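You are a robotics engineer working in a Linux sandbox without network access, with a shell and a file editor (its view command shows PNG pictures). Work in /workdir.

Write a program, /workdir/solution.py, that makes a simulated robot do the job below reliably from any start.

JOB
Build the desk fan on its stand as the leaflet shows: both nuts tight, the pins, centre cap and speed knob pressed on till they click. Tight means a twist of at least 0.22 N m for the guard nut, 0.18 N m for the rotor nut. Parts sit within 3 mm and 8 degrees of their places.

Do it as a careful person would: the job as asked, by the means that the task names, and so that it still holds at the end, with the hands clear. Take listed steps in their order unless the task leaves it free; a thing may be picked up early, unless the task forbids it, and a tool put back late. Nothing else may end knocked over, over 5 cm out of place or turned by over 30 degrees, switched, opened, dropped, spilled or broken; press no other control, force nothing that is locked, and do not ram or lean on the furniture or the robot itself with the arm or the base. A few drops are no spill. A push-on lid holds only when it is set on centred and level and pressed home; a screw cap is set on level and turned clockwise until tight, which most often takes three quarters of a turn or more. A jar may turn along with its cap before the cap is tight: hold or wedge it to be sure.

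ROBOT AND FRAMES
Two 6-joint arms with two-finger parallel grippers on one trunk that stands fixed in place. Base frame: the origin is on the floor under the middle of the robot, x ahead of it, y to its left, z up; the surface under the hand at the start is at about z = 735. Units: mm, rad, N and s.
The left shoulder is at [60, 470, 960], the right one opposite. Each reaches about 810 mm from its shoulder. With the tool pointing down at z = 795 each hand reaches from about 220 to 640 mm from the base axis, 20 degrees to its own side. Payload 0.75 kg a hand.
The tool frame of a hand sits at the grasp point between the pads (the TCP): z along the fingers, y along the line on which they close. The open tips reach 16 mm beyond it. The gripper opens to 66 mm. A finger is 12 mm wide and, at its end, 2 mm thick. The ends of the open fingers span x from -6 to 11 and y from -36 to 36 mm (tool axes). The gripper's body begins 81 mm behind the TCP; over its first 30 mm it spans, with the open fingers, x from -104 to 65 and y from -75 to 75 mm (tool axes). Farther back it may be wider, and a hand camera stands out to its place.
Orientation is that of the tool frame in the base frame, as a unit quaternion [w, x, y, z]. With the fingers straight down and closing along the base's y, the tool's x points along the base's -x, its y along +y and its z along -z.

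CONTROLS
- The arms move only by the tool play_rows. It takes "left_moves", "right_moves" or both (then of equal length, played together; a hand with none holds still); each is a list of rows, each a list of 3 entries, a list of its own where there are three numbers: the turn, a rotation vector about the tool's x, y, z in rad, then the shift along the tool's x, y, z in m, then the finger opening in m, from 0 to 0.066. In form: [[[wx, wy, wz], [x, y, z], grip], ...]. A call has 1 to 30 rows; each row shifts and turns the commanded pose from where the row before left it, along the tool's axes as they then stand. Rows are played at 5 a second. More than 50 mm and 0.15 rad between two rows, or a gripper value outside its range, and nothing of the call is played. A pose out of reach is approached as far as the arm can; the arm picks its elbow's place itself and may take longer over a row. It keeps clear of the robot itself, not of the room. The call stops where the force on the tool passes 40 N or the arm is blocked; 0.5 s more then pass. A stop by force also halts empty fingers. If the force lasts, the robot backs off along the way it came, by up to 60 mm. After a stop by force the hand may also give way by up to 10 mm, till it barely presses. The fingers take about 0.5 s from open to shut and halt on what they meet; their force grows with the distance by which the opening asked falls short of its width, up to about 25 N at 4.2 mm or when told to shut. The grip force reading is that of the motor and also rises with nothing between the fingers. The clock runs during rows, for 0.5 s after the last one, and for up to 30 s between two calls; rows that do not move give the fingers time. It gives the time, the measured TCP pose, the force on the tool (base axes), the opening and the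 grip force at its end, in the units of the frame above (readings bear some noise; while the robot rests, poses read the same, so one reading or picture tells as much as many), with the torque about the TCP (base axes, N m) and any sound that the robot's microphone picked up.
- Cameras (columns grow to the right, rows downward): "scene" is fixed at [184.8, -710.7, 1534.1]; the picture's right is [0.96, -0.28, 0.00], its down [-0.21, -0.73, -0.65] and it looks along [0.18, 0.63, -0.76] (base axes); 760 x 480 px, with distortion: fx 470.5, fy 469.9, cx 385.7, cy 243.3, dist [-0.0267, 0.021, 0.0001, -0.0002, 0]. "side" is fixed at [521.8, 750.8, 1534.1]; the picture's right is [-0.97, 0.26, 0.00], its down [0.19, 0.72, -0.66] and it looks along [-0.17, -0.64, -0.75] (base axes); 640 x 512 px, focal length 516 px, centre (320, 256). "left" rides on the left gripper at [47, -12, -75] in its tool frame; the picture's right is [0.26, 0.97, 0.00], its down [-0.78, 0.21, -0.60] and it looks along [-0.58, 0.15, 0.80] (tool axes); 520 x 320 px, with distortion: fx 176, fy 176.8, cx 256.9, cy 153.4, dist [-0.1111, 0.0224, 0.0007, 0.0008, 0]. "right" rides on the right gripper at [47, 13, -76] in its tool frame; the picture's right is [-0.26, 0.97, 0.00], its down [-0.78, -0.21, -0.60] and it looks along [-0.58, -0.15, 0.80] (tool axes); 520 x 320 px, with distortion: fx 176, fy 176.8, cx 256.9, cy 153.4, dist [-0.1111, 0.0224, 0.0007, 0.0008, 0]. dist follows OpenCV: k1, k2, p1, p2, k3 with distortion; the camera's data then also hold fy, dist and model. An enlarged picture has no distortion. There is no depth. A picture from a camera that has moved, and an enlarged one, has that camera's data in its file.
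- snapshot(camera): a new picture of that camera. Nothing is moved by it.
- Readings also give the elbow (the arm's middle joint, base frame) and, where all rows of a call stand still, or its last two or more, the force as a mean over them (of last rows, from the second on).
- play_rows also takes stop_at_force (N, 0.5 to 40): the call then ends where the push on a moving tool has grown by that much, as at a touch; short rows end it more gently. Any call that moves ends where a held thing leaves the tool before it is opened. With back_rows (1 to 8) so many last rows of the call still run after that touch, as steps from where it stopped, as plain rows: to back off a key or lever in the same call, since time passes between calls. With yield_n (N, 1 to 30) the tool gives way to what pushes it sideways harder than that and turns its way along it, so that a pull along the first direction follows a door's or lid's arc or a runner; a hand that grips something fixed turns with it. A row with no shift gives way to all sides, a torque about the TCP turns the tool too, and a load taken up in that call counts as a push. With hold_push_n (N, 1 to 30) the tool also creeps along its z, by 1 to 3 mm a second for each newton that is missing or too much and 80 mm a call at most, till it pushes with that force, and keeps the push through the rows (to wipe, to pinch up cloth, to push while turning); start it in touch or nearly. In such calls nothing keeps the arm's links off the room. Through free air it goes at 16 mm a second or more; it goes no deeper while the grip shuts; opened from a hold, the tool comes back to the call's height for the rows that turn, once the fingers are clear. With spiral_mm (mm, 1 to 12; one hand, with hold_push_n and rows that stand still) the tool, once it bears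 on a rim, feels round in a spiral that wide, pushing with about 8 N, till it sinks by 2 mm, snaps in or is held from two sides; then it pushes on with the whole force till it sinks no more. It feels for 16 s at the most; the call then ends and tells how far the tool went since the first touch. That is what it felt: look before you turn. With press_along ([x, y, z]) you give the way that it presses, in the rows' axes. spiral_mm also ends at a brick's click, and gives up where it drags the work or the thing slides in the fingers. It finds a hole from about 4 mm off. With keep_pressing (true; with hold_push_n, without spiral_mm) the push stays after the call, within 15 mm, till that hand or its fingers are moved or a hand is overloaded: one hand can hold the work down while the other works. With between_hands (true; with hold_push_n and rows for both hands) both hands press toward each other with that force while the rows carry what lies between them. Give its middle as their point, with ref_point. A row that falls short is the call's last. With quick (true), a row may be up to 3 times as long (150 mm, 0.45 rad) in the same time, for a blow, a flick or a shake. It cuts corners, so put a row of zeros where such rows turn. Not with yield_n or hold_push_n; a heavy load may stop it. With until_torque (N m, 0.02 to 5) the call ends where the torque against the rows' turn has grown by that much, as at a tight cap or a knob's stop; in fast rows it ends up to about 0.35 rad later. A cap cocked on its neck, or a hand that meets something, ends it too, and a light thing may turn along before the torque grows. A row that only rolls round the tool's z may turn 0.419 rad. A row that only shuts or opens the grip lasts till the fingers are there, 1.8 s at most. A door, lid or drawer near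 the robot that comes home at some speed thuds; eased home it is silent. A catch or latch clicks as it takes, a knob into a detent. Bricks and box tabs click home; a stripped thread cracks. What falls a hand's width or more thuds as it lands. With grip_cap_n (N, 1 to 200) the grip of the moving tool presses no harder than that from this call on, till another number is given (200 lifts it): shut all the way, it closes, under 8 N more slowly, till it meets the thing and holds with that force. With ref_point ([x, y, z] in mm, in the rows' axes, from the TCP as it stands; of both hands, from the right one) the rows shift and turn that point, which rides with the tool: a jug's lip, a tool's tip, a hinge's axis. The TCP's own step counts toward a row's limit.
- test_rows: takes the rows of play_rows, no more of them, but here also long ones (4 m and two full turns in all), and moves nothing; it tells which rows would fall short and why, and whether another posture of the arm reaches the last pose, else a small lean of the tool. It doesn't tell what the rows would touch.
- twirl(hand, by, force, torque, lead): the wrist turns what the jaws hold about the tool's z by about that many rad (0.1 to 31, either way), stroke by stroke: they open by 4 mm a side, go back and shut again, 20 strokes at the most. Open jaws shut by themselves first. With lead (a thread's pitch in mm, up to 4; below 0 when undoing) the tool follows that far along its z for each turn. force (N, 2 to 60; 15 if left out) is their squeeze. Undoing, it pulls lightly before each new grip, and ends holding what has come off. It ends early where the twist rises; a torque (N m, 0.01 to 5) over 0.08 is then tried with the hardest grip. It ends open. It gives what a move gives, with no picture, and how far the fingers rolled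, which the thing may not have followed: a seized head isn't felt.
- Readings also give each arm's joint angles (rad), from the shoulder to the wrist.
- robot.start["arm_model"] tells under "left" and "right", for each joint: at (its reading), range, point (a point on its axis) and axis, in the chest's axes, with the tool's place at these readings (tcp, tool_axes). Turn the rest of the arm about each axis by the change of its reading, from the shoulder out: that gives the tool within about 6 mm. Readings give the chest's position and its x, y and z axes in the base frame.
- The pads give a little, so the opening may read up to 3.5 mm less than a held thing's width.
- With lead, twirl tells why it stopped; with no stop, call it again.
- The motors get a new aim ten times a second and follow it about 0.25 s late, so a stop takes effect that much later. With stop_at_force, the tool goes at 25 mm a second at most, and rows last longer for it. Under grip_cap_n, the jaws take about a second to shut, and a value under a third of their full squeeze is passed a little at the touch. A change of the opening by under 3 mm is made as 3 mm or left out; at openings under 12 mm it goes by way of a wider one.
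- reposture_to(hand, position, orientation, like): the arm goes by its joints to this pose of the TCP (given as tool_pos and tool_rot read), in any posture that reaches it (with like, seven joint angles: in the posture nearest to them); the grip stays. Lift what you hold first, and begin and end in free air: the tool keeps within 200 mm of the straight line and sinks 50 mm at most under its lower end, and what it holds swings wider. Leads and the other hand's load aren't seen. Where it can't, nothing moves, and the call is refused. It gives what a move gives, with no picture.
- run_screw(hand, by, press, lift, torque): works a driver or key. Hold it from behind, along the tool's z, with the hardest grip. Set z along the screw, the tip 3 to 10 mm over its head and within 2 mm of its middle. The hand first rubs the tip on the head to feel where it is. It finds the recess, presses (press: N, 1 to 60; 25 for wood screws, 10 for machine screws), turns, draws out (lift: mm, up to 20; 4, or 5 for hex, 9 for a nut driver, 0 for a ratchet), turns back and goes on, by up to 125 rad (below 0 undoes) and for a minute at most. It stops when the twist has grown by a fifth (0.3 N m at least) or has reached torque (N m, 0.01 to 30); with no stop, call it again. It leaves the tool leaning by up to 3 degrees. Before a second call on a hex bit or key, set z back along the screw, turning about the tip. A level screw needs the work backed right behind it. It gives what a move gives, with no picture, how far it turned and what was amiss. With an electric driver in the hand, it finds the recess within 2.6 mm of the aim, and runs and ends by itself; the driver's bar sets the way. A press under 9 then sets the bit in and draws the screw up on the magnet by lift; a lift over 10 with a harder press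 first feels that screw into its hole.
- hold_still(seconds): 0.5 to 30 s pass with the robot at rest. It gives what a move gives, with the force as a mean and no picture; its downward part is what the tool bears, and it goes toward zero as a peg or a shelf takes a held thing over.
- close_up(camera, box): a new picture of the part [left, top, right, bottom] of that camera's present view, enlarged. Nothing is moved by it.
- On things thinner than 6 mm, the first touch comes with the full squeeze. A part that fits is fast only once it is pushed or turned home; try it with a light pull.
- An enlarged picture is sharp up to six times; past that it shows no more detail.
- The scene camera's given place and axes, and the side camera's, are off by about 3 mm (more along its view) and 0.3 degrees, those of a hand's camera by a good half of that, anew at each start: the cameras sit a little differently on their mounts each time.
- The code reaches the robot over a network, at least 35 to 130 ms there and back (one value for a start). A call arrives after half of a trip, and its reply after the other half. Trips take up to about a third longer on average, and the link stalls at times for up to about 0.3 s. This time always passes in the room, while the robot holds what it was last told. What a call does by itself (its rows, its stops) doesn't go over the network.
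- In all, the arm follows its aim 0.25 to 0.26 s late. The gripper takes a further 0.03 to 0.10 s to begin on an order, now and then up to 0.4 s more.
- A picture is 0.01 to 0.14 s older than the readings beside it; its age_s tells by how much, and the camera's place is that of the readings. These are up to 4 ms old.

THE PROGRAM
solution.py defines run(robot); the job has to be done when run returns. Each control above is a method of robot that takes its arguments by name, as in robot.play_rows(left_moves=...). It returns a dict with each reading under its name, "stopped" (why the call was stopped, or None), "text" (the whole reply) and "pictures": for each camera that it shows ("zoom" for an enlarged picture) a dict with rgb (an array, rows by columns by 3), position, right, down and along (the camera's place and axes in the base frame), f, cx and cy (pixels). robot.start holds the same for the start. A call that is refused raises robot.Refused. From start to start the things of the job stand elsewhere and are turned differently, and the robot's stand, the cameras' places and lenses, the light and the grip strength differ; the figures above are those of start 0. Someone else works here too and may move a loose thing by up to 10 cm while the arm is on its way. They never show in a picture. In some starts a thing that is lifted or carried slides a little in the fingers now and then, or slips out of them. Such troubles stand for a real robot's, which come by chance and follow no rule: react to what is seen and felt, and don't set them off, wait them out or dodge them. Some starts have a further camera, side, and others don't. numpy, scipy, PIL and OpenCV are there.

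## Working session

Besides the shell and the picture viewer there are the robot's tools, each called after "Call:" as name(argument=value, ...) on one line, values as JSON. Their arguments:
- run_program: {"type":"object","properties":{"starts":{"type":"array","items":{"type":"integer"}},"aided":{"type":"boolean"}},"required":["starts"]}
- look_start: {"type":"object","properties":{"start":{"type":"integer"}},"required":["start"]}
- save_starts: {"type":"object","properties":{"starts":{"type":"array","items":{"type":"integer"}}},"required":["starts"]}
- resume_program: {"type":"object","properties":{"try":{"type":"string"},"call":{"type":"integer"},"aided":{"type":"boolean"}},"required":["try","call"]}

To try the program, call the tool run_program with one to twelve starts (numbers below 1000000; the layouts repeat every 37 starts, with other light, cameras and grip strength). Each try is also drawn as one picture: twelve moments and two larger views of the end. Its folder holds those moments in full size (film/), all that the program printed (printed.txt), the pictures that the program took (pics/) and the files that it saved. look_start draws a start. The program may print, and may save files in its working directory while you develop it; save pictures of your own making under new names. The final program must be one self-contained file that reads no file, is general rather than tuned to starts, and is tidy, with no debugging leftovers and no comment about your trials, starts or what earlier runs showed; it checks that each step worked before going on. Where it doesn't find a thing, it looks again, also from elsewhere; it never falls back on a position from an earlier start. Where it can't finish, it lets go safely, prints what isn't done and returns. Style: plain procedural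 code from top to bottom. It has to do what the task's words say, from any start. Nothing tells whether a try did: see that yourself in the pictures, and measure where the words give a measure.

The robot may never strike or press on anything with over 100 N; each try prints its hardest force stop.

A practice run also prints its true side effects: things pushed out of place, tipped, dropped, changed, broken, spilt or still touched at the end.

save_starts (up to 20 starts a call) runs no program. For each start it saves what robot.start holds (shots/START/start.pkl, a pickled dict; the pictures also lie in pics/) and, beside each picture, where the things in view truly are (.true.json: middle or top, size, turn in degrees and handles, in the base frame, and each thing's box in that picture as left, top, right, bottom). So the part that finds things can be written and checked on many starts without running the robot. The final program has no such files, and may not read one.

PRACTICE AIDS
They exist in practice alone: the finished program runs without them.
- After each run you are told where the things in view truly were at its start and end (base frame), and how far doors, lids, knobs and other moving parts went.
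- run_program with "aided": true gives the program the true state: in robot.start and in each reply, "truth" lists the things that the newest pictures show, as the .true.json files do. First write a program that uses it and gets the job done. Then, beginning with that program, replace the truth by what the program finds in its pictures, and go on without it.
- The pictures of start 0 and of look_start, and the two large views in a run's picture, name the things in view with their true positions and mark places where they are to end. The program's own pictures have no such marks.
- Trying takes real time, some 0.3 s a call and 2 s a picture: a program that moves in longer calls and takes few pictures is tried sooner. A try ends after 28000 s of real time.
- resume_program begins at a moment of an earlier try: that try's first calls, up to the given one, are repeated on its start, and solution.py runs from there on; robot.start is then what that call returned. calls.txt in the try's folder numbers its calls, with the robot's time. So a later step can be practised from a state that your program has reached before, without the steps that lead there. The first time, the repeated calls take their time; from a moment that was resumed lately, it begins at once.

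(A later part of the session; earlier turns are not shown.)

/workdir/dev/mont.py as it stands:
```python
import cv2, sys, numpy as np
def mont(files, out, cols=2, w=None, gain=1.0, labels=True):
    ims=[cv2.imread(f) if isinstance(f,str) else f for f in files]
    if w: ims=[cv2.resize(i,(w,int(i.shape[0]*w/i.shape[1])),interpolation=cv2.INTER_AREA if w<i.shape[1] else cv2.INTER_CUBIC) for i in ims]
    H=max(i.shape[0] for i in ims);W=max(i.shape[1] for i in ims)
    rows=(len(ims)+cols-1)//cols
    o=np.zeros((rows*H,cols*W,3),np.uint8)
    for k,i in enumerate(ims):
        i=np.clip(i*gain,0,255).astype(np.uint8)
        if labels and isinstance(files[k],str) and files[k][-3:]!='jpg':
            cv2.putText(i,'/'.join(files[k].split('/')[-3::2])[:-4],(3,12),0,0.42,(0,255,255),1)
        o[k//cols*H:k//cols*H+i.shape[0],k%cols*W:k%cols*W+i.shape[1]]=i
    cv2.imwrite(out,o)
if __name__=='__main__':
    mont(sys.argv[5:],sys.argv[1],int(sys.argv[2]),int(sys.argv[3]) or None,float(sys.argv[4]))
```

Call:
run_program(starts=[35,123456,4321], aided=true)

```text
start 35: the program ran to its end; ended at 1787 s after 1778 calls; force stops 0; side effects: none; picture: runs/053_start35/film.png
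truly, at the start (base frame, mm): fan stand middle [479.0, 20.0, 818.0], turned -99.0 degrees; rear guard middle [587.0, 224.0, 757.0], turned -99.0 degrees; brass spacer middle [454.0, 255.0, 740.0], turned -39.0 degrees; rotor hub middle [291.0, 126.0, 744.0], turned -85.0 degrees; fan blade middle [307.0, -128.0, 748.0], turned 147.0 degrees; fan blade middle [392.0, -134.0, 748.0], turned -87.0 degrees; fan blade middle [311.0, -9.0, 748.0], turned 47.0 degrees; fan blade middle [384.0, -276.0, 748.0], turned -85.0 degrees; hub cover middle [354.0, 474.0, 742.0], turned 102.0 degrees; front guard middle [559.0, -218.0, 768.0], turned 134.0 degrees; guard nut middle [383.0, 193.0, 741.0], turned -165.0 degrees; rotor nut middle [491.0, 419.0, 745.0], turned 6.0 degrees; guard pin middle [426.0, -444.0, 742.0], turned -132.0 degrees; guard pin middle [315.0, -270.0, 742.0], turned -127.0 degrees; guard pin middle [309.0, -321.0, 742.0], turned -89.0 degrees; guard pin middle [491.0, -383.0, 742.0], turned -31.0 degrees
truly, at the end (base frame, mm): fan stand middle [431.0, -161.0, 818.0], turned -117.0 degrees; rear guard middle [462.0, -177.0, 852.0], turned 154.0 degrees; brass spacer middle [462.0, -177.0, 851.0], turned -47.0 degrees; rotor hub middle [462.0, -177.0, 865.0], turned -121.0 degrees; fan blade middle [499.0, -205.0, 873.0], turned -31.0 degrees; fan blade middle [425.0, -150.0, 873.0], turned 149.0 degrees; fan blade middle [490.0, -140.0, 873.0], turned 59.0 degrees; fan blade middle [434.0, -214.0, 873.0], turned -121.0 degrees; hub cover middle [462.0, -177.0, 881.0], turned 6.0 degrees; front guard middle [461.0, -178.0, 904.0], turned 64.0 degrees; guard nut middle [462.0, -177.0, 839.0], turned 135.0 degrees; rotor nut middle [462.0, -177.0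, 899.0], turned -122.0 degrees; guard pin middle [495.0, -272.0, 880.0], turned -98.0 degrees; guard pin middle [315.0, -270.0, 742.0], turned -127.0 degrees; guard pin middle [367.0, -211.0, 880.0], turned 173.0 degrees; guard pin middle [428.0, -83.0, 880.0], turned 160.0 degrees
Stopped because no way to bring the pin 4 to its place. Not done: pin 4, cap.

start 123456: the program ran to its end; ended at 1753 s after 1696 calls; force stops 0; side effects: none; picture: runs/053_start123456/film.png
truly, at the start (base frame, mm): fan stand middle [544.0, 22.0, 818.0], turned -107.0 degrees; rear guard middle [564.0, 256.0, 757.0], turned 169.0 degrees; brass spacer middle [384.0, -55.0, 740.0], turned 178.0 degrees; rotor hub middle [576.0, 489.0, 744.0], turned 92.0 degrees; fan blade middle [335.0, 96.0, 748.0], turned 172.0 degrees; fan blade middle [354.0, 17.0, 748.0], turned 62.0 degrees; fan blade middle [310.0, -202.0, 748.0], turned -105.0 degrees; fan blade middle [402.0, -167.0, 748.0], turned -78.0 degrees; hub cover middle [312.0, 306.0, 742.0], turned 72.0 degrees; front guard middle [603.0, -221.0, 768.0], turned 4.0 degrees; guard nut middle [380.0, 189.0, 741.0], turned -117.0 degrees; rotor nut middle [383.0, 339.0, 745.0], turned 81.0 degrees; guard pin middle [515.0, -359.0, 742.0], turned -16.0 degrees; guard pin middle [283.0, -48.0, 742.0], turned -32.0 degrees; guard pin middle [336.0, -279.0, 742.0], turned -124.0 degrees; guard pin middle [342.0, -127.0, 742.0], turned -118.0 degrees
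truly, at the end (base frame, mm): fan stand middle [354.0, 15.0, 818.0], turned 106.0 degrees; rear guard middle [321.0, 5.0, 852.0], turned 106.0 degrees; brass spacer middle [320.0, 5.0, 851.0], turned -78.0 degrees; rotor hub middle [320.0, 5.0, 865.0], turned 12.0 degrees; fan blade middle [315.0, 51.0, 873.0], turned 101.0 degrees; fan blade middle [366.0, 10.0, 873.0], turned 12.0 degrees; fan blade middle [325.0, -41.0, 873.0], turned -78.0 degrees; fan blade middle [274.0, 0.0, 873.0], turned -168.0 degrees; hub cover middle [320.0, 6.0, 881.0], turned 36.0 degrees; front guard middle [320.0, 6.0, 904.0], turned 16.0 degrees; guard nut middle [320.0, 5.0, 839.0], turned 157.0 degrees; rotor nut middle [320.0, 5.0, 899.0], turned 22.0 degrees; guard pin middle [233.0, 54.0, 881.0], turned -138.0 degrees; guard pin middle [370.0, 92.0, 880.0], turned 20.0 degrees; guard pin middle [271.0, -82.0, 880.0], turned -115.0 degrees; guard pin middle [408.0, -44.0, 880.0], turned -41.0 degrees
The fan is built.

start 4321: the program ran to its end; ended at 1759 s after 1856 calls; force stops 0; side effects: none; picture: runs/053_start4321/film.png
truly, at the start (base frame, mm): fan stand middle [512.0, -34.0, 818.0], turned 84.0 degrees; rear guard middle [575.0, 318.0, 757.0], turned 104.0 degrees; brass spacer middle [348.0, 73.0, 740.0], turned -172.0 degrees; rotor hub middle [338.0, 300.0, 744.0], turned -171.0 degrees; fan blade middle [312.0, 4.0, 748.0], turned -13.0 degrees; fan blade middle [502.0, 154.0, 748.0], turned 152.0 degrees; fan blade middle [336.0, -100.0, 748.0], turned -175.0 degrees; fan blade middle [427.0, -173.0, 748.0], turned -138.0 degrees; hub cover middle [389.0, 179.0, 742.0], turned -34.0 degrees; front guard middle [635.0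, -313.0, 768.0], turned 161.0 degrees; guard nut middle [328.0, 389.0, 741.0], turned 166.0 degrees; rotor nut middle [413.0, 327.0, 745.0], turned 6.0 degrees; guard pin middle [319.0, -198.0, 742.0], turned -123.0 degrees; guard pin middle [321.0, -242.0, 742.0], turned -164.0 degrees; guard pin middle [483.0, -316.0, 742.0], turned 39.0 degrees; guard pin middle [284.0, -293.0, 742.0], turned 164.0 degrees
truly, at the end (base frame, mm): fan stand middle [363.0, -8.0, 818.0], turned 98.0 degrees; rear guard middle [329.0, -14.0, 852.0], turned 98.0 degrees; brass spacer middle [328.0, -13.0, 851.0], turned -139.0 degrees; rotor hub middle [328.0, -13.0, 865.0], turned -86.0 degrees; fan blade middle [330.0, 32.0, 873.0], turned 93.0 degrees; fan blade middle [374.0, -15.0, 873.0], turned 3.0 degrees; fan blade middle [282.0, -13.0, 873.0], turned -174.0 degrees; fan blade middle [328.0, -59.0, 873.0], turned -84.0 degrees; hub cover middle [328.0, -14.0, 881.0], turned 27.0 degrees; front guard middle [329.0, -15.0, 904.0], turned -172.0 degrees; guard nut middle [328.0, -13.0, 839.0], turned 121.0 degrees; rotor nut middle [328.0, -13.0, 899.0], turned -52.0 degrees; guard pin middle [389.0, 66.0, 880.0], turned 60.0 degrees; guard pin middle [249.0, 46.0, 880.0], turned 179.0 degrees; guard pin middle [269.0, -94.0, 881.0], turned -166.0 degrees; guard pin middle [409.0, -74.0, 881.0], turned -55.0 degrees
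The fan is built.
```

```bash
cd /workdir; ls runs | tail -20; dev/TT 053
```

```text
050_start28
050_start29
050_start30
050_start31
051_start20
052_start1021
052_start123456
052_start224
052_start242
052_start32
052_start33
052_start34
052_start35
052_start36
052_start4321
052_start5000
052_start77777
053_start123456
053_start35
053_start4321
053_start123456 [pin 4] 1591.2 c1543 TROUBLE the pin 4 is not where it was
053_start35 [blade 1] 722.6 c697 TROUBLE the blade 1 is not where it was
053_start35 [pin 4] 1690.9 c1695 TROUBLE no way to bring the pin 4 to its place
053_start35 [pin 4] 1709.1 c1708 TROUBLE no way to bring the pin 4 to its place
053_start35 [pin 4] 1719.9 c1719 TROUBLE no way to bring the pin 4 to its place
053_start35 [pin 4] 1731.3 c1730 TROUBLE no way to bring the pin 4 to its place
053_start35 [pin 4] 1741.9 c1741 TROUBLE no way to bring the pin 4 to its place
053_start35 [pin 4] 1753.3 c1752 TROUBLE no way to bring the pin 4 to its place
053_start35 [pin 4] 1765.1 c1763 TROUBLE no way to bring the pin 4 to its place
053_start35 [pin 4] 1775.9 c1774 TROUBLE no way to bring the pin 4 to its place
053_start4321 [knob ] 210.1 c178 TROUBLE the knob is not in the hand as it should be
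053_start4321 [knob ] 308.4 c279 TROUBLE the knob does not sit right
```

```bash
cd /workdir; cat dev/src/75_site.py
```

```text
# ---------------------------------------------------------------- a place to build in

POST, LUG = (0, -112.1), 100.0
NEAR = np.array([1, 1, 0, 0, 0, 100])  # weighs a turn of the stand against a shift
# kind: its height on the stand
SEATS = {"knob": 19.7, "rear guard": 94.6, "guard nut": 98.3, "spacer": 110.8, "hub": 120.9, "blade": 125,
         "cover": 139.2, "rotor nut": 153.8, "front guard": 134.3, "pin": 145.3, "cap": 195.3}


def seats_for(kind):
    """Every pose, in the stand's frame, that a part of this kind may have on the fan."""
    quarters = np.array([upright(yaw=k * PI / 2) for k in range(4)])
    spins = np.array([upright(z=SEATS[kind], yaw=k * PI / 12) for k in range(24)])
    if kind == "pin":
        return (quarters[:, None] @ upright(yaw=PI / 4) @ upright(LUG) @ spins).reshape(-1, 4, 4)
    if kind in ROUND:
        return upright(*POST) @ spins if kind == "knob" else spins
    return quarters @ upright(17 * (kind == "blade"), 0, SEATS[kind])


def reach_costs(points, tilts=TILTS, rise=35):
    """For each hand, how awkward it is to bring the fingertips to the points."""
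    costs = []
    for hand in HANDS:
        heading = np.arctan2(*(points - SHOULDER[hand]).T[1::-1])
        costs.append([arm_cost(hand, pointing(points + (0, 0, 15), heading, tilt * DEG), rise) for tilt in tilts])
    return np.min(costs, 1)


def loose_parts():
    return [name for name in parts() if NODES[name]["parent"] is None and name not in ("stand", "rack")]


def stages_to(sites):
    """The poses through which the stand slides to each of the sites."""
    here = where("stand")
    turns = wrap(np.arctan2(sites[:, 1, 0], sites[:, 0, 0]) - yaw_of(here))
    return np.array([frame(here[:3, 3] + share * (sites - here)[:, :3, 3], about_z(yaw_of(here) + share * turns))
                     for share in np.arange(1, 7) / 6])


def sliding_costs(sites, grips):
    """How awkward it is to slide the stand with each hand, to each site and in each grip."""
    return np.array([arm_cost(hand, stages_to(sites)[:, :, None] @ grips, 20).max(0) for hand in HANDS])


def handover_costs(sites):
    """For the fan at each site, how awkward the best spot is at which the other hand can leave a part for the left
    and for the right one."""
    roomy = cv2.distanceTransform(JOB.ground, cv2.DIST_L2, 3)[::25, ::25] > 45
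    spots = np.c_[GRID[::25, ::25][roomy], np.full(roomy.sum(), JOB.table)]
    cost = reach_costs(spots, TILTS[:4]) + reach_costs(spots, (0,))[::-1]
    spots, cost = spots[cost.min(0) < np.inf], cost[:, None, cost.min(0) < np.inf]
    wrists = [spots + 100 * unit((SHOULDER[hand] - spots) * (1, 1, 0)) for hand in HANDS]
    room = np.min([norm(sites[:, None, :3, 3] - points, axis=2) for points in [spots, *wrists]], 0)
    x, y = np.moveaxis(np.linalg.inv(sites)[:, :2] @ np.c_[spots, np.ones(len(spots))].T, 1, 0)
    blocked = (room < 130) | (abs(x) < 110) & (abs(y + 35) < 145)
    return RELAY + np.where(blocked, np.inf, cost + 0.04 * np.maximum(175 - room, 0)).min(2, initial=15)


def site_costs(sites):
    """How hard it is to build the fan with its stand at each of these poses."""
    def at(x, y, z):
        return (sites @ (x, y, z, 1))[:, :3]

    placing = {"knob": reach_costs(at(*POST, 25), (0, 15)) + 0.1 * np.maximum(280 - at(*POST, 0)[:, 0], 0)}
    for k, (pin, blade) in enumerate(zip(names_of("pin"), names_of("blade"))):
        lug = np.array([sites @ upright(yaw=(k + 0.5) * PI / 2) @ tips_at((LUG, 0, 150), turn, -45 * DEG)
                        for turn in (-0.3, 0, 0.3)])
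        slot = np.array([sites @ upright(yaw=k * PI / 2) @ tips_at((17, 0, 143), 0, tilt * DEG) for tilt in (-15, -28)])
        placing[pin] = np.array([arm_cost(hand, lug, 45).min(0, initial=30) for hand in HANDS])
        placing[blade] = np.minimum([arm_cost(hand, slot, 45).min(0) for hand in HANDS],
                                    reach_costs(at(*about_z(k * PI / 2) @ (17, 0, 143)), (0,), 45))
    on_shaft, handover = 1.5 * reach_costs(at(0, 0, 130), rise=80), handover_costs(sites)
    total = 3 * (reach_costs(at(0, 0, 102), (0,), 110) + reach_costs(at(0, 0, 158), (0,), 50)).min(0)  # the screwing
    back = np.linalg.inv(stages_to(sites))
    for name in loose_parts():
        kind, outline = NODES[name]["kind"], apply(where(name), skin_of(shape_of(name))[::8])
        taking = np.minimum(reach_costs(outline.mean(0, keepdims=True)), 99)
        near = back[:, :, :2] @ np.c_[outline, np.ones(len(outline))].T
        under = ((abs(near[:, :, 0]) < 80) & (abs(near[:, :, 1] + 35) < 113)).any((0, 2))
        beside = norm(near[-1].mean(-1), axis=1) < 165 * (kind not in ("knob", "rear guard"))
        in_the_way = (under | beside) * RELAY * (4 if kind.endswith("guard") else 1)
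        passing = handover * (3 if kind.endswith("guard") else 1)
        fetching = np.maximum(np.minimum(taking - taking.min(), passing), in_the_way)
        total = total + (placing.get(name, on_shaft) + fetching).min(0)
    return total


def choose_site():
    """Where the stand should be: where it is, unless another place is much easier."""
    here = where("stand")
    x, y, yaw = np.mgrid[JOB.edge + 77:600:20, -280:281:20, 0:2 * PI - 0.01:PI / 12].reshape(3, -1)
    sites = frame(np.c_[x, y, 0 * x + JOB.table], about_z(yaw))
    free, first = JOB.ground.copy(), JOB.edge - CORNER[0]
    free[first - 12:first + 4] = free[first + 4]  # the foot may come right up to the table's edge
    if "rack" in NODES:
        cv2.fillConvexPoly(free, footprint(SHAPES["rack"], where("rack")), 0)
    foot = stages_to(sites)[1:, :, :2] @ np.c_[SHAPES["stand"]["edges"][:20, :3], np.ones(20)].T
    u, v = np.moveaxis(np.clip(np.int32(foot - CORNER[:, None]), 0, (CELL * CELLS - 1)[:, None]), 2, 0)
    room = cv2.distanceTransform(free, cv2.DIST_L2, 3)[u, v].min((0, 2))
    sites = np.r_[[here], sites[room > 12]]
    cost = site_costs(sites) + np.r_[0, 4 + 0.08 * np.maximum(26 - room[room > 12], 0)]
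    cost += 0.003 * norm((sites - here)[:, :3, 3], axis=1) + 0.5 * norm((sites - here)[:, :3, 0], axis=1)
    grips, _, _, taking = taking_costs("stand", standing("stand"))
    best = np.argsort(cost)[:300]
    sliding = sliding_costs(sites[best], grips) + taking
    choice = best[np.argmin(cost[best] + sliding.min((0, 2)) * (best > 0))]
    say("SITE", here[:2, 3], round(yaw_of(here) / DEG), "->", sites[choice][:2, 3], round(yaw_of(sites[choice]) / DEG), "cost", np.array([cost[choice], cost[0], cost.min()]), sliding.min((0, 2))[best == choice])  # dev
    return sites[choice], choice > 0


def in_the_way(name, planned, margin):
    """Whether the part stands where the planned things are to be, or could not be taken from beside the fan."""
    skin = apply(where(name), skin_of(shape_of(name)))
    swept = np.concatenate([skin * (1, 1, 0) + (0, 0, JOB.table + z) for z in (10, 100, 115, 135)])
    if min(distances(shape, apply(inv(X), swept)).min() for shape, X in planned) < margin:
        return True
    later = taking_costs(name, standing(name, "stand") + planned[:3])[3].min()
    return later > max(taking_costs(name, standing(name))[3].min() + 1, 1.8)


def make_room(names, planned, margin):
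    """Puts aside those of the parts that are in the way of the planned things."""
    site = JOB.planned[0][1]
    for name in sorted(names, key=lambda n: norm(where(n)[:3, 3] - site[:3, 3])):
        set_upright(name)
        if in_the_way(name, planned, margin):
            kind = NODES[name]["kind"]
            way = plan(name, site @ seats_for(kind), 60, kind in TIGHT, aside=True)
            say("ASIDE", name, way["hand"], "cost %.2f" % way["cost"], way["goal"][:3, 3].round())  # dev
            if way["cost"] < np.inf:
                take(name, way)
                put_down(way["hand"], name, way["goal"])


def plan_fan(site):
    JOB.planned = [(SHAPES["stand"], site)] + [(SHAPES[kind], site @ seats_for(kind)[0])
                                               for kind in ("rear guard", "front guard")]


def slide_stand(site):
    """The stand is too heavy for one hand to carry, so it slides over the table, pulled up a little."""
    way = easiest_grip("stand", lambda grips: sliding_costs(site[None], grips))
    hand = way["hand"]
    grasp("stand", way)
    for _ in range(4):
        poses = [raised(X @ way["grip"], 7) for X in between(where("stand"), site, 5)]
        stopped = lead(hand, path_through(hand, poses), rest=2)["stopped"]
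        if not stopped or ARMS[hand]["width"] < way["width"] - 7:
            break
    state(hand, "slid")  # dev
    bear(hand, 0)
    set_fingers(hand, way["opening"], 3)
    let_go(hand, "stand", None, 0)
    loosen("stand", spread((4, 4, 4), (3, 3, 6)))
    rest_on_table("stand")
    look_at_fan([*fixed_cameras(), hand])


def place_stand():
    site, elsewhere = choose_site()
    for _ in range(4 * elsewhere):
        plan_fan(site)
        JOB.planned += [(SHAPES["stand"], X) for X in stages_to(site[None])[:, 0]]
        make_room(loose_parts(), JOB.planned[:1] * 3 + JOB.planned[3:], 15)
        slide_stand(site)
        say("SLID", gap(where("stand"), site))  # dev
        reached, wanted = site_costs(np.array([where("stand"), site]))
        say("COSTS", reached, wanted)  # dev
        if norm(gap(where("stand"), site) * NEAR) < 14 and reached < wanted + 5:
            break
    plan_fan(where("stand"))
```

```bash
cd /workdir; grep -E "SITE|COSTS|SLID|ASIDE" runs/053_start35/log.txt; ls runs/053_start35 | head -50; cat dev/off.py; cat dev/lib.py | head -60
```

```text
  51.8 c86 SITE [516.31  16.29] -12 -> [ 481. -160.] -15 cost [63.43   inf 63.42] [1.62]
  51.8 c86 ASIDE front guard left cost inf [ 481. -160.  869.]
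  51.8 c86 ASIDE blade 3 left cost 9.09 [298. 181. 735.]
  90.2 c104 ASIDE blade 2 right cost 2.53 [ 404. -317.  735.]
 151.2 c139 SLID [ 4.14 -2.15  0.   -0.   -0.    0.03]
 151.2 c139 COSTS 58.08720781237209 56.40759519498439
 238.8 c219 SITE [ 477.17 -156.39] -106 -> [ 477.17 -156.39] -106 cost [56.54 56.54 56.54] [0.07]
 238.8 c219 ASIDE front guard left cost inf [ 477. -156.  869.]
 238.8 c219 ASIDE blade 4 left cost 4.39 [611. 383. 735.]
calls.txt
ck_blade_1.pkl.gz
ck_blade_2.pkl.gz
ck_blade_3.pkl.gz
ck_blade_4.pkl.gz
ck_cover.pkl.gz
ck_front_guard.pkl.gz
ck_guard_nut.pkl.gz
ck_hub.pkl.gz
ck_knob.pkl.gz
ck_pin_1.pkl.gz
ck_pin_2.pkl.gz
ck_pin_3.pkl.gz
ck_rear_guard.pkl.gz
ck_rotor_nut.pkl.gz
ck_spacer.pkl.gz
ck_stand.pkl.gz
ck_survey.pkl.gz
film
film.png
log.txt
pics
printed.txt
solution.py
state.pkl
v001.jpg
v002.jpg
v003.jpg
v004.jpg
v005.jpg
v006.jpg
v007.jpg
v008.jpg
v009.jpg
v010.jpg
v011.jpg
v012.jpg
v013.jpg
v014.jpg
v015.jpg
v016.jpg
v017.jpg
v018.jpg
v019.jpg
v020.jpg
v021.jpg
v022.jpg
v023.jpg
v024.jpg
v025.jpg
# offline: restore a checkpoint and stub the robot
from lib import *
import gzip
def restore(path):
    n,a,c,job,*_=pickle.load(gzip.open(path));NODES.clear();NODES.update(n);ARMS.update(a);CAMERAS.update(c);vars(JOB).update(job)
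def plot(items=(),name='a'):
    im=np.dstack([JOB.ground*90+40]*3).astype(np.uint8)
    for n in parts():
        cv2.polylines(im,[footprint(shape_of(n),where(n))],True,(0,255,255),1);cv2.putText(im,n,tuple(footprint(shape_of(n),where(n))[0,0]),0,0.4,(255,255,255),1)
    for s,X in list(JOB.walls)+list(items): cv2.polylines(im,[footprint(s,X)],True,(0,0,255),1)
    return im
def pic(path):
    j=json.load(open(path[:-3]+'json'));j['rgb']=cv2.imread(path)[:,:,::-1].copy();return j
def last_scan(run,cam='scene'):
    fs=sorted(glob.glob(run+'/pics/*_zoom.png'));X=where(cam+' camera');t=[]
    for f in fs[::-1]:
        j=json.load(open(f[:-3]+'json'))
        if norm(np.array(j['position'])-X[:3,3])<20: t.append(view_of(pic(f),X))
        elif t: break
    return top_view(cam,X[:3,3],t[:10])
import glob
import glob as _g, sys as _s
_s.path.insert(0,'/workdir/dev')
for _f in sorted(_g.glob('/workdir/dev/src/*.py')): exec(compile(open(_f).read(),_f,'exec'))
import pickle, json, time
from mont import mont
np.set_printoptions(precision=2,suppress=True,linewidth=200)
def draw(view, items, screen=None, scale=1, gain=1.2, text=None):
    im=np.clip(view['rgb'][:,:,::-1]*gain,0,255).astype(np.uint8)
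    if scale!=1: im=cv2.resize(im,None,fx=scale,fy=scale,interpolation=cv2.INTER_CUBIC)
    im=np.ascontiguousarray(im)
    for k,(shape,X) in enumerate(items):
        m=sample(shape,X,view,screen,4.0,1500)
        if not len(m['w']): continue
        uv,n,J=imaged(m,X,view);off,cl=nearest_edges(view,uv,n,2.5)
        for p,ok in zip((uv+0.5)*scale-0.5,(cl>0.5)&(abs(off)<1.3)):
            cv2.circle(im,tuple(int(v) for v in np.round(p*16)),10,((0,255,0),(255,255,0),(0,255,255))[k%3] if ok else (0,0,255),-1,cv2.LINE_AA,4)
    if text: cv2.putText(im,text,(3,14),0,0.45,(0,255,255),1)
    return im
def say(*a): print(*a)
def seen(*a): pass
```

```bash
cd /workdir; cat dev/src/90_job.py; cat dev/src/70_handling.py
```

```text
# ---------------------------------------------------------------- when a step fails

def is_fast(name):
    """Whether the part cannot be lifted off where it is."""
    if name in TIGHT:
        aside, high, _ = off_seat(name)
        return aside < 6 and -6 < high < 7.5
    return name == "stand" or name == "rear guard" and "guard nut" in mounted() or JOB.clicks > 0


def is_at_its_place(name):
    return FITS[NODES[name]["kind"]][0] in ["stand", *mounted()] and off_seat(name)[0] < 15


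def set_down(hand, name):
    """Puts what the hand holds on the table, the way it rested before; failing that, lowers it there as it is."""
    for X, leave in ((NODES[name]["rest"], put_down), (lowered(NODES[name]["kind"], where(name)), lower)):
        spot = spot_for(hand, name, X)
        if spot is not None:
            return leave(hand, name, spot)
    raise Trouble(f"no room to put the {name} down")


def free_hands():
    """Sets down what the hands still hold and draws them back."""
    for hand in HANDS:
        name = held_by(hand)
        bear(hand, 0)
        if name and not is_fast(name) and ARMS[hand]["width"] > 1:
            draw_up(hand, 40)
            if ARMS[hand]["width"] > 1:
                set_down(hand, name)
        name = held_by(hand)
        set_fingers(hand, min(ARMS[hand]["width"] + 12, 66), 3)
        if name and is_fast(name):
            hang(name, None if name == "stand" else FITS[NODES[name]["kind"]][0])
        elif name and is_at_its_place(name):
            suppose_in_place(name, None)
        elif name:
            del NODES[name]
        if not is_parked(hand):
            draw_up(hand, 60)
    for hand in HANDS:
        park(hand)


def take_stock():
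    """Looks whether the stand and the parts on the table are where they were, and searches for those that are not."""
    look_at_fan(fixed_cameras())
    gone = [name for name in loose_parts() if where(name)[2, 3] < JOB.table + 15
            and not any(look(camera, name, least=0.65) for camera in fixed_cameras())]
    gone += [name for name in STEPS if name not in NODES]
    say("GONE", gone)  # dev
    if gone:
        find(gone)


def attempt(step, name):
    """Does the step; after any trouble it clears the hands, looks around and begins the step anew."""
    last, JOB.clicks, JOB.mirages = None, 0, []
    for _ in range(8):
        try:
            if last:
                free_hands()
            if last and JOB.ground is not None:
                take_stock()
            return step(name)
        except Exception as trouble:
            say("TROUBLE", trouble if isinstance(trouble, Trouble) else traceback.format_exc())  # dev
            last = trouble
            JOB.tried += [(hand, where(hand)) for hand in HANDS]
    raise Trouble(last)


# ---------------------------------------------------------------- the job

STEPS = [name for kind in ("stand", *SEATS) for name in names_of(kind)]  # the leaflet's order


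def carry_out(name):
    if JOB.ground is None:
        survey()
        checkpoint("survey")  # dev
    if name == "stand" or name in STEPS[:3] and norm(gap(where("stand"), JOB.planned[0][1]) * NEAR) > 35:
        place_stand()
    if name == "stand":
        return
    if name not in NODES and find([name]):
        raise Trouble(f"could not find the {name}")
    if JOB.clicks:
        return suppose_in_place(name, FITS[NODES[name]["kind"]][0])
    if name == "rear guard":
        plan_fan(where("stand"))
        make_room([other for other in loose_parts() if other != name], JOB.planned, 25)
    if name == "guard nut":
        check_rear_guard()
    (screw_on if name in TIGHT else fit_on)(name)


def run(robot):
    begin(robot)
    for done, name in enumerate(STEPS):
        try:
            say("=====", name)  # dev
            attempt(carry_out, name)
            checkpoint(name)  # dev
        except Trouble as trouble:
            print(f"Stopped because {trouble}. Not done: {', '.join(STEPS[done:])}.")
            break
    else:
        print("The fan is built.")
    try:
        free_hands()
    except Exception as trouble:
        print(f"The hands could not be drawn back: {trouble}.")
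# ---------------------------------------------------------------- taking parts and putting them down

def look_at_load(hand, name):
    """Looks how the part sits in the fingers now. One that is held far from its middle tips more easily."""
    arm = NODES[name]["pose"][:3, 3] - TIP
    slips = [carried(spread((mm, 0.1, mm), (deg / (2 if norm(arm) > 70 else 4), deg, deg / 4)), arm)
             for mm, deg in ((0.6, 1), (2.5, 5), (5, 14))]
    loosen(name, slips[0])
    return look(hand, name, *slips[1:], least=0.55)


def check_load(hand, name):
    if ARMS[hand]["width"] < 1 or not (look_at_load(hand, name) or NODES[name].get("hidden")):
        raise Trouble(f"the {name} is not in the hand as it should be")


def grasp(name, way):
    hand, grip = way["hand"], way["grip"]
    park(other_hand(hand))
    hover = max(35, corners_of(name)[:, 2].max() - apply(where(name) @ grip, TIP)[2] + 12)
    travel(hand, raised(where(name) @ grip, hover), way["opening"])
    loosen(name, on_top(1.5, 5 * (NODES[name]["kind"] in ("pin", "blade", "hub"))))
    found = look(hand, name, on_top(6, 20), least=0.58)
    doubtful = NODES[name]["parent"] is None and (not found or NODES[name]["kind"] == "pin" and found["match"] < 0.88)
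    shifted = doubtful and search_near(hand, name, 8, 0.72)
    if shifted or not found:
        if not shifted and name != "stand":
            del NODES[name]
        raise Trouble(f"the {name} is not where it was")
    slide_to(hand, raised(where(name) @ grip, hover - 22), 8, rest=1)
    if not look(hand, name, on_top(6, 20), least=0.55):
        raise Trouble(f"the {name} is no longer where it was")
    slide_to(hand, where(name) @ grip, 5)
    settle(hand, where(name) @ grip, (1.2, 1.2, 1.5), TIP)
    if set_fingers(hand, 0, 4)["stopped"]:
        set_fingers(hand, 0, 4)
    say("grip", name, ARMS[hand]["width"], gap(where(hand), where(name) @ grip)[:3])  # dev
    if not -7 < ARMS[hand]["width"] - way["width"] < 2 or ARMS[hand]["width"] < 1:
        raise Trouble(f"the fingers did not close on the {name}")
    hang(name, hand)
    askew = abs(wrap(np.arcsin(np.clip(grip[2, 1], -1, 1)), PI / 2)) / DEG  # the fingers may turn it square by so much
    loosen(name, spread((0.7 + askew / 8, 2, 0.4), (2 + askew / 2, 1, 3 + askew)))


def take(name, way):
    grasp(name, way)
    slide_to(way["hand"], raised(where(way["hand"]), 28), 7, rest=1)
    check_load(way["hand"], name)


def draw_up(hand, rise):
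    """Raises the hand. An arm that is still pressing down needs more than one go, unless it holds something."""
    top = where(hand)[2, 3] + rise
    for _ in range(1 if held_by(hand) else 3):
        path = column(hand, where(hand), top - where(hand)[2, 3])[1:] or [ARMS[hand]["q"]]
        follow(hand, path, rest=1)
        if where(hand)[2, 3] > true_tool(hand, path[-1])[2, 3] - 8:
            break
        say("LOW", where(hand)[2, 3] - top)  # dev


def let_go(hand, name, parent, by=10):
    """Opens the fingers by so much and draws the hand up from the part, which stays with parent."""
    set_fingers(hand, min(ARMS[hand]["width"] + by, 66), 3)
    hang(name, parent)
    loosen(name, spread(1.2, 2))
    rebase(hand)
    draw_up(hand, max(corners_of(name)[:, 2].max() - apply(where(hand), TIP)[2], 0) + 22)


def lower(hand, name, X):
    travel(hand, raised(X @ inv(NODES[name]["pose"]), 18))
    look_at_load(hand, name)
    slide_to(hand, raised(X @ inv(NODES[name]["pose"]), 5), 4, rest=1)
    push_to(hand, raised(X @ inv(NODES[name]["pose"]), -1.5))
    say("lowered", where(name)[:3, 3] - X[:3, 3])  # dev
    press(hand, NODES[name]["pose"][:3, 3], (2, 4), where(name)[2, 3] - X[2, 3] - 0.7)
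    bear(hand, 0)


def put_down(hand, name, X):
    lower(hand, name, X)
    let_go(hand, name, None)
    rest_on_table(name)
    look(hand, name, on_top(6, 20))


def spot_for(hand, name, X):
    """The nearest free spot where the hand can leave its part the way it rests at X, or just over such a spot if the
    fingers stand out; None if there is none."""
    spots, detour = free_spots(name, X)
    grip, things = inv(NODES[name]["pose"]), obstacles(hand, standing(name) + JOB.planned)
    upright_grip = reach_costs(spots[:, :3, 3], (0,))[HANDS.index(hand)]
    cost = arm_cost(hand, spots @ grip, 35) + np.minimum(upright_grip, 3) + detour
    for lift, k in itertools.product((0, 3, 6, 10, 16), np.argsort(cost)[:min(200, np.isfinite(cost).sum())]):
        T = raised(spots[k], lift) @ grip
        if arm_cost(hand, T, 35) < np.inf and crowding(hand, T, min(ARMS[hand]["width"] + 12, 66), things, 35) < 6:
            return raised(spots[k], lift)
    return None


def inspect(name):
    """Looks from close by how the part rests. If it is not to be seen there, the next search leaves that place out."""
    X = frame(corners_of(name).mean(0))
    try:
        hand, pose = easiest_approach(name, X, (-25, 0, 65), 66)
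        park(other_hand(hand))
        travel(hand, X @ pose, 66)
        if not (search_near(hand, name, 12, 0.68) or look(hand, name, on_top(3, 10), least=0.58)):
            raise Trouble(f"the {name} is not where it seemed to be")
    except Trouble:
        JOB.mirages.append(X[:3, 3])
        del NODES[name]
        raise
    NODES[name]["unsure"] = False


def swings(X, T, beyond):
    """For each tool pose on the fallen part at X, the turn about the fingers' line that sets the part upright, as far
    as the hand then leans by no more than beyond."""
    line, along = T[..., :3, 1], T[..., :3, 2]
    axis = line * np.sign(np.cross(line, X[:3, 2] - 0.2 * along)[..., 2:] + 1e-9)
    return axis * np.clip(beyond - np.arcsin(np.cross(axis, along)[..., 2:]), 0, lean_of(X))


def turn_over(name, beyond):
    """Takes a fallen part with the hand leaning one way, and puts it down with the hand leaning the other way."""
    X = where(name)
    way = easiest_grip(name, lambda grips: 4 * (abs(grips[:, 2, 1]) - norm(swings(X, X @ grips, beyond), axis=1)))
    hand, swing = way["hand"], swings(X, X @ way["grip"], beyond)
    say("TURN", name, hand, X[2, :3], norm(swing) / DEG)  # dev
    grasp(name, way)
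    draw_up(hand, 30)
    for share in (1, 0.8, 0.6):
        spot = spot_for(hand, name, lowered(NODES[name]["kind"], nudged(where(name), np.r_[0, 0, 0, share * swing])))
        if spot is not None:
            put_down(hand, name, spot)
            NODES[name]["unsure"] = True
            return
    raise Trouble(f"no room to turn the {name} over")


def set_upright(name):
    """If the part may have fallen over, sees to it that it rests in its usual way."""
    for beyond in (30, 38, 38, 45, 45):
        if NODES[name].get("unsure"):
            inspect(name)
        if not has_fallen(NODES[name]["kind"], where(name)):
            return
        turn_over(name, beyond * DEG)
    raise Trouble(f"the {name} does not come upright")


def fetch(name, goals, rise, straight=False):
    """Gets the part into a hand that can take it to one of the goals, by way of the table if need be."""
    set_upright(name)
    for k in range(4):
        way = plan(name, goals, rise, straight, relay=RELAY * (1 + k))
        say("PLAN", name, way["hand"], "cost %.2f" % way["cost"], way["final"], way["goal"][:3, 3].round(), "tilt", (np.arccos(-0.999999 * np.array([(where(name) @ way["grip"])[2, 2], (way["goal"] @ way["grip"])[2, 2]])) / DEG).round())  # dev
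        if way["cost"] == np.inf:
            break
        take(name, way)
        if way["final"]:
            return way
        put_down(way["hand"], name, way["goal"])
    raise Trouble(f"no way to bring the {name} to its place")
```

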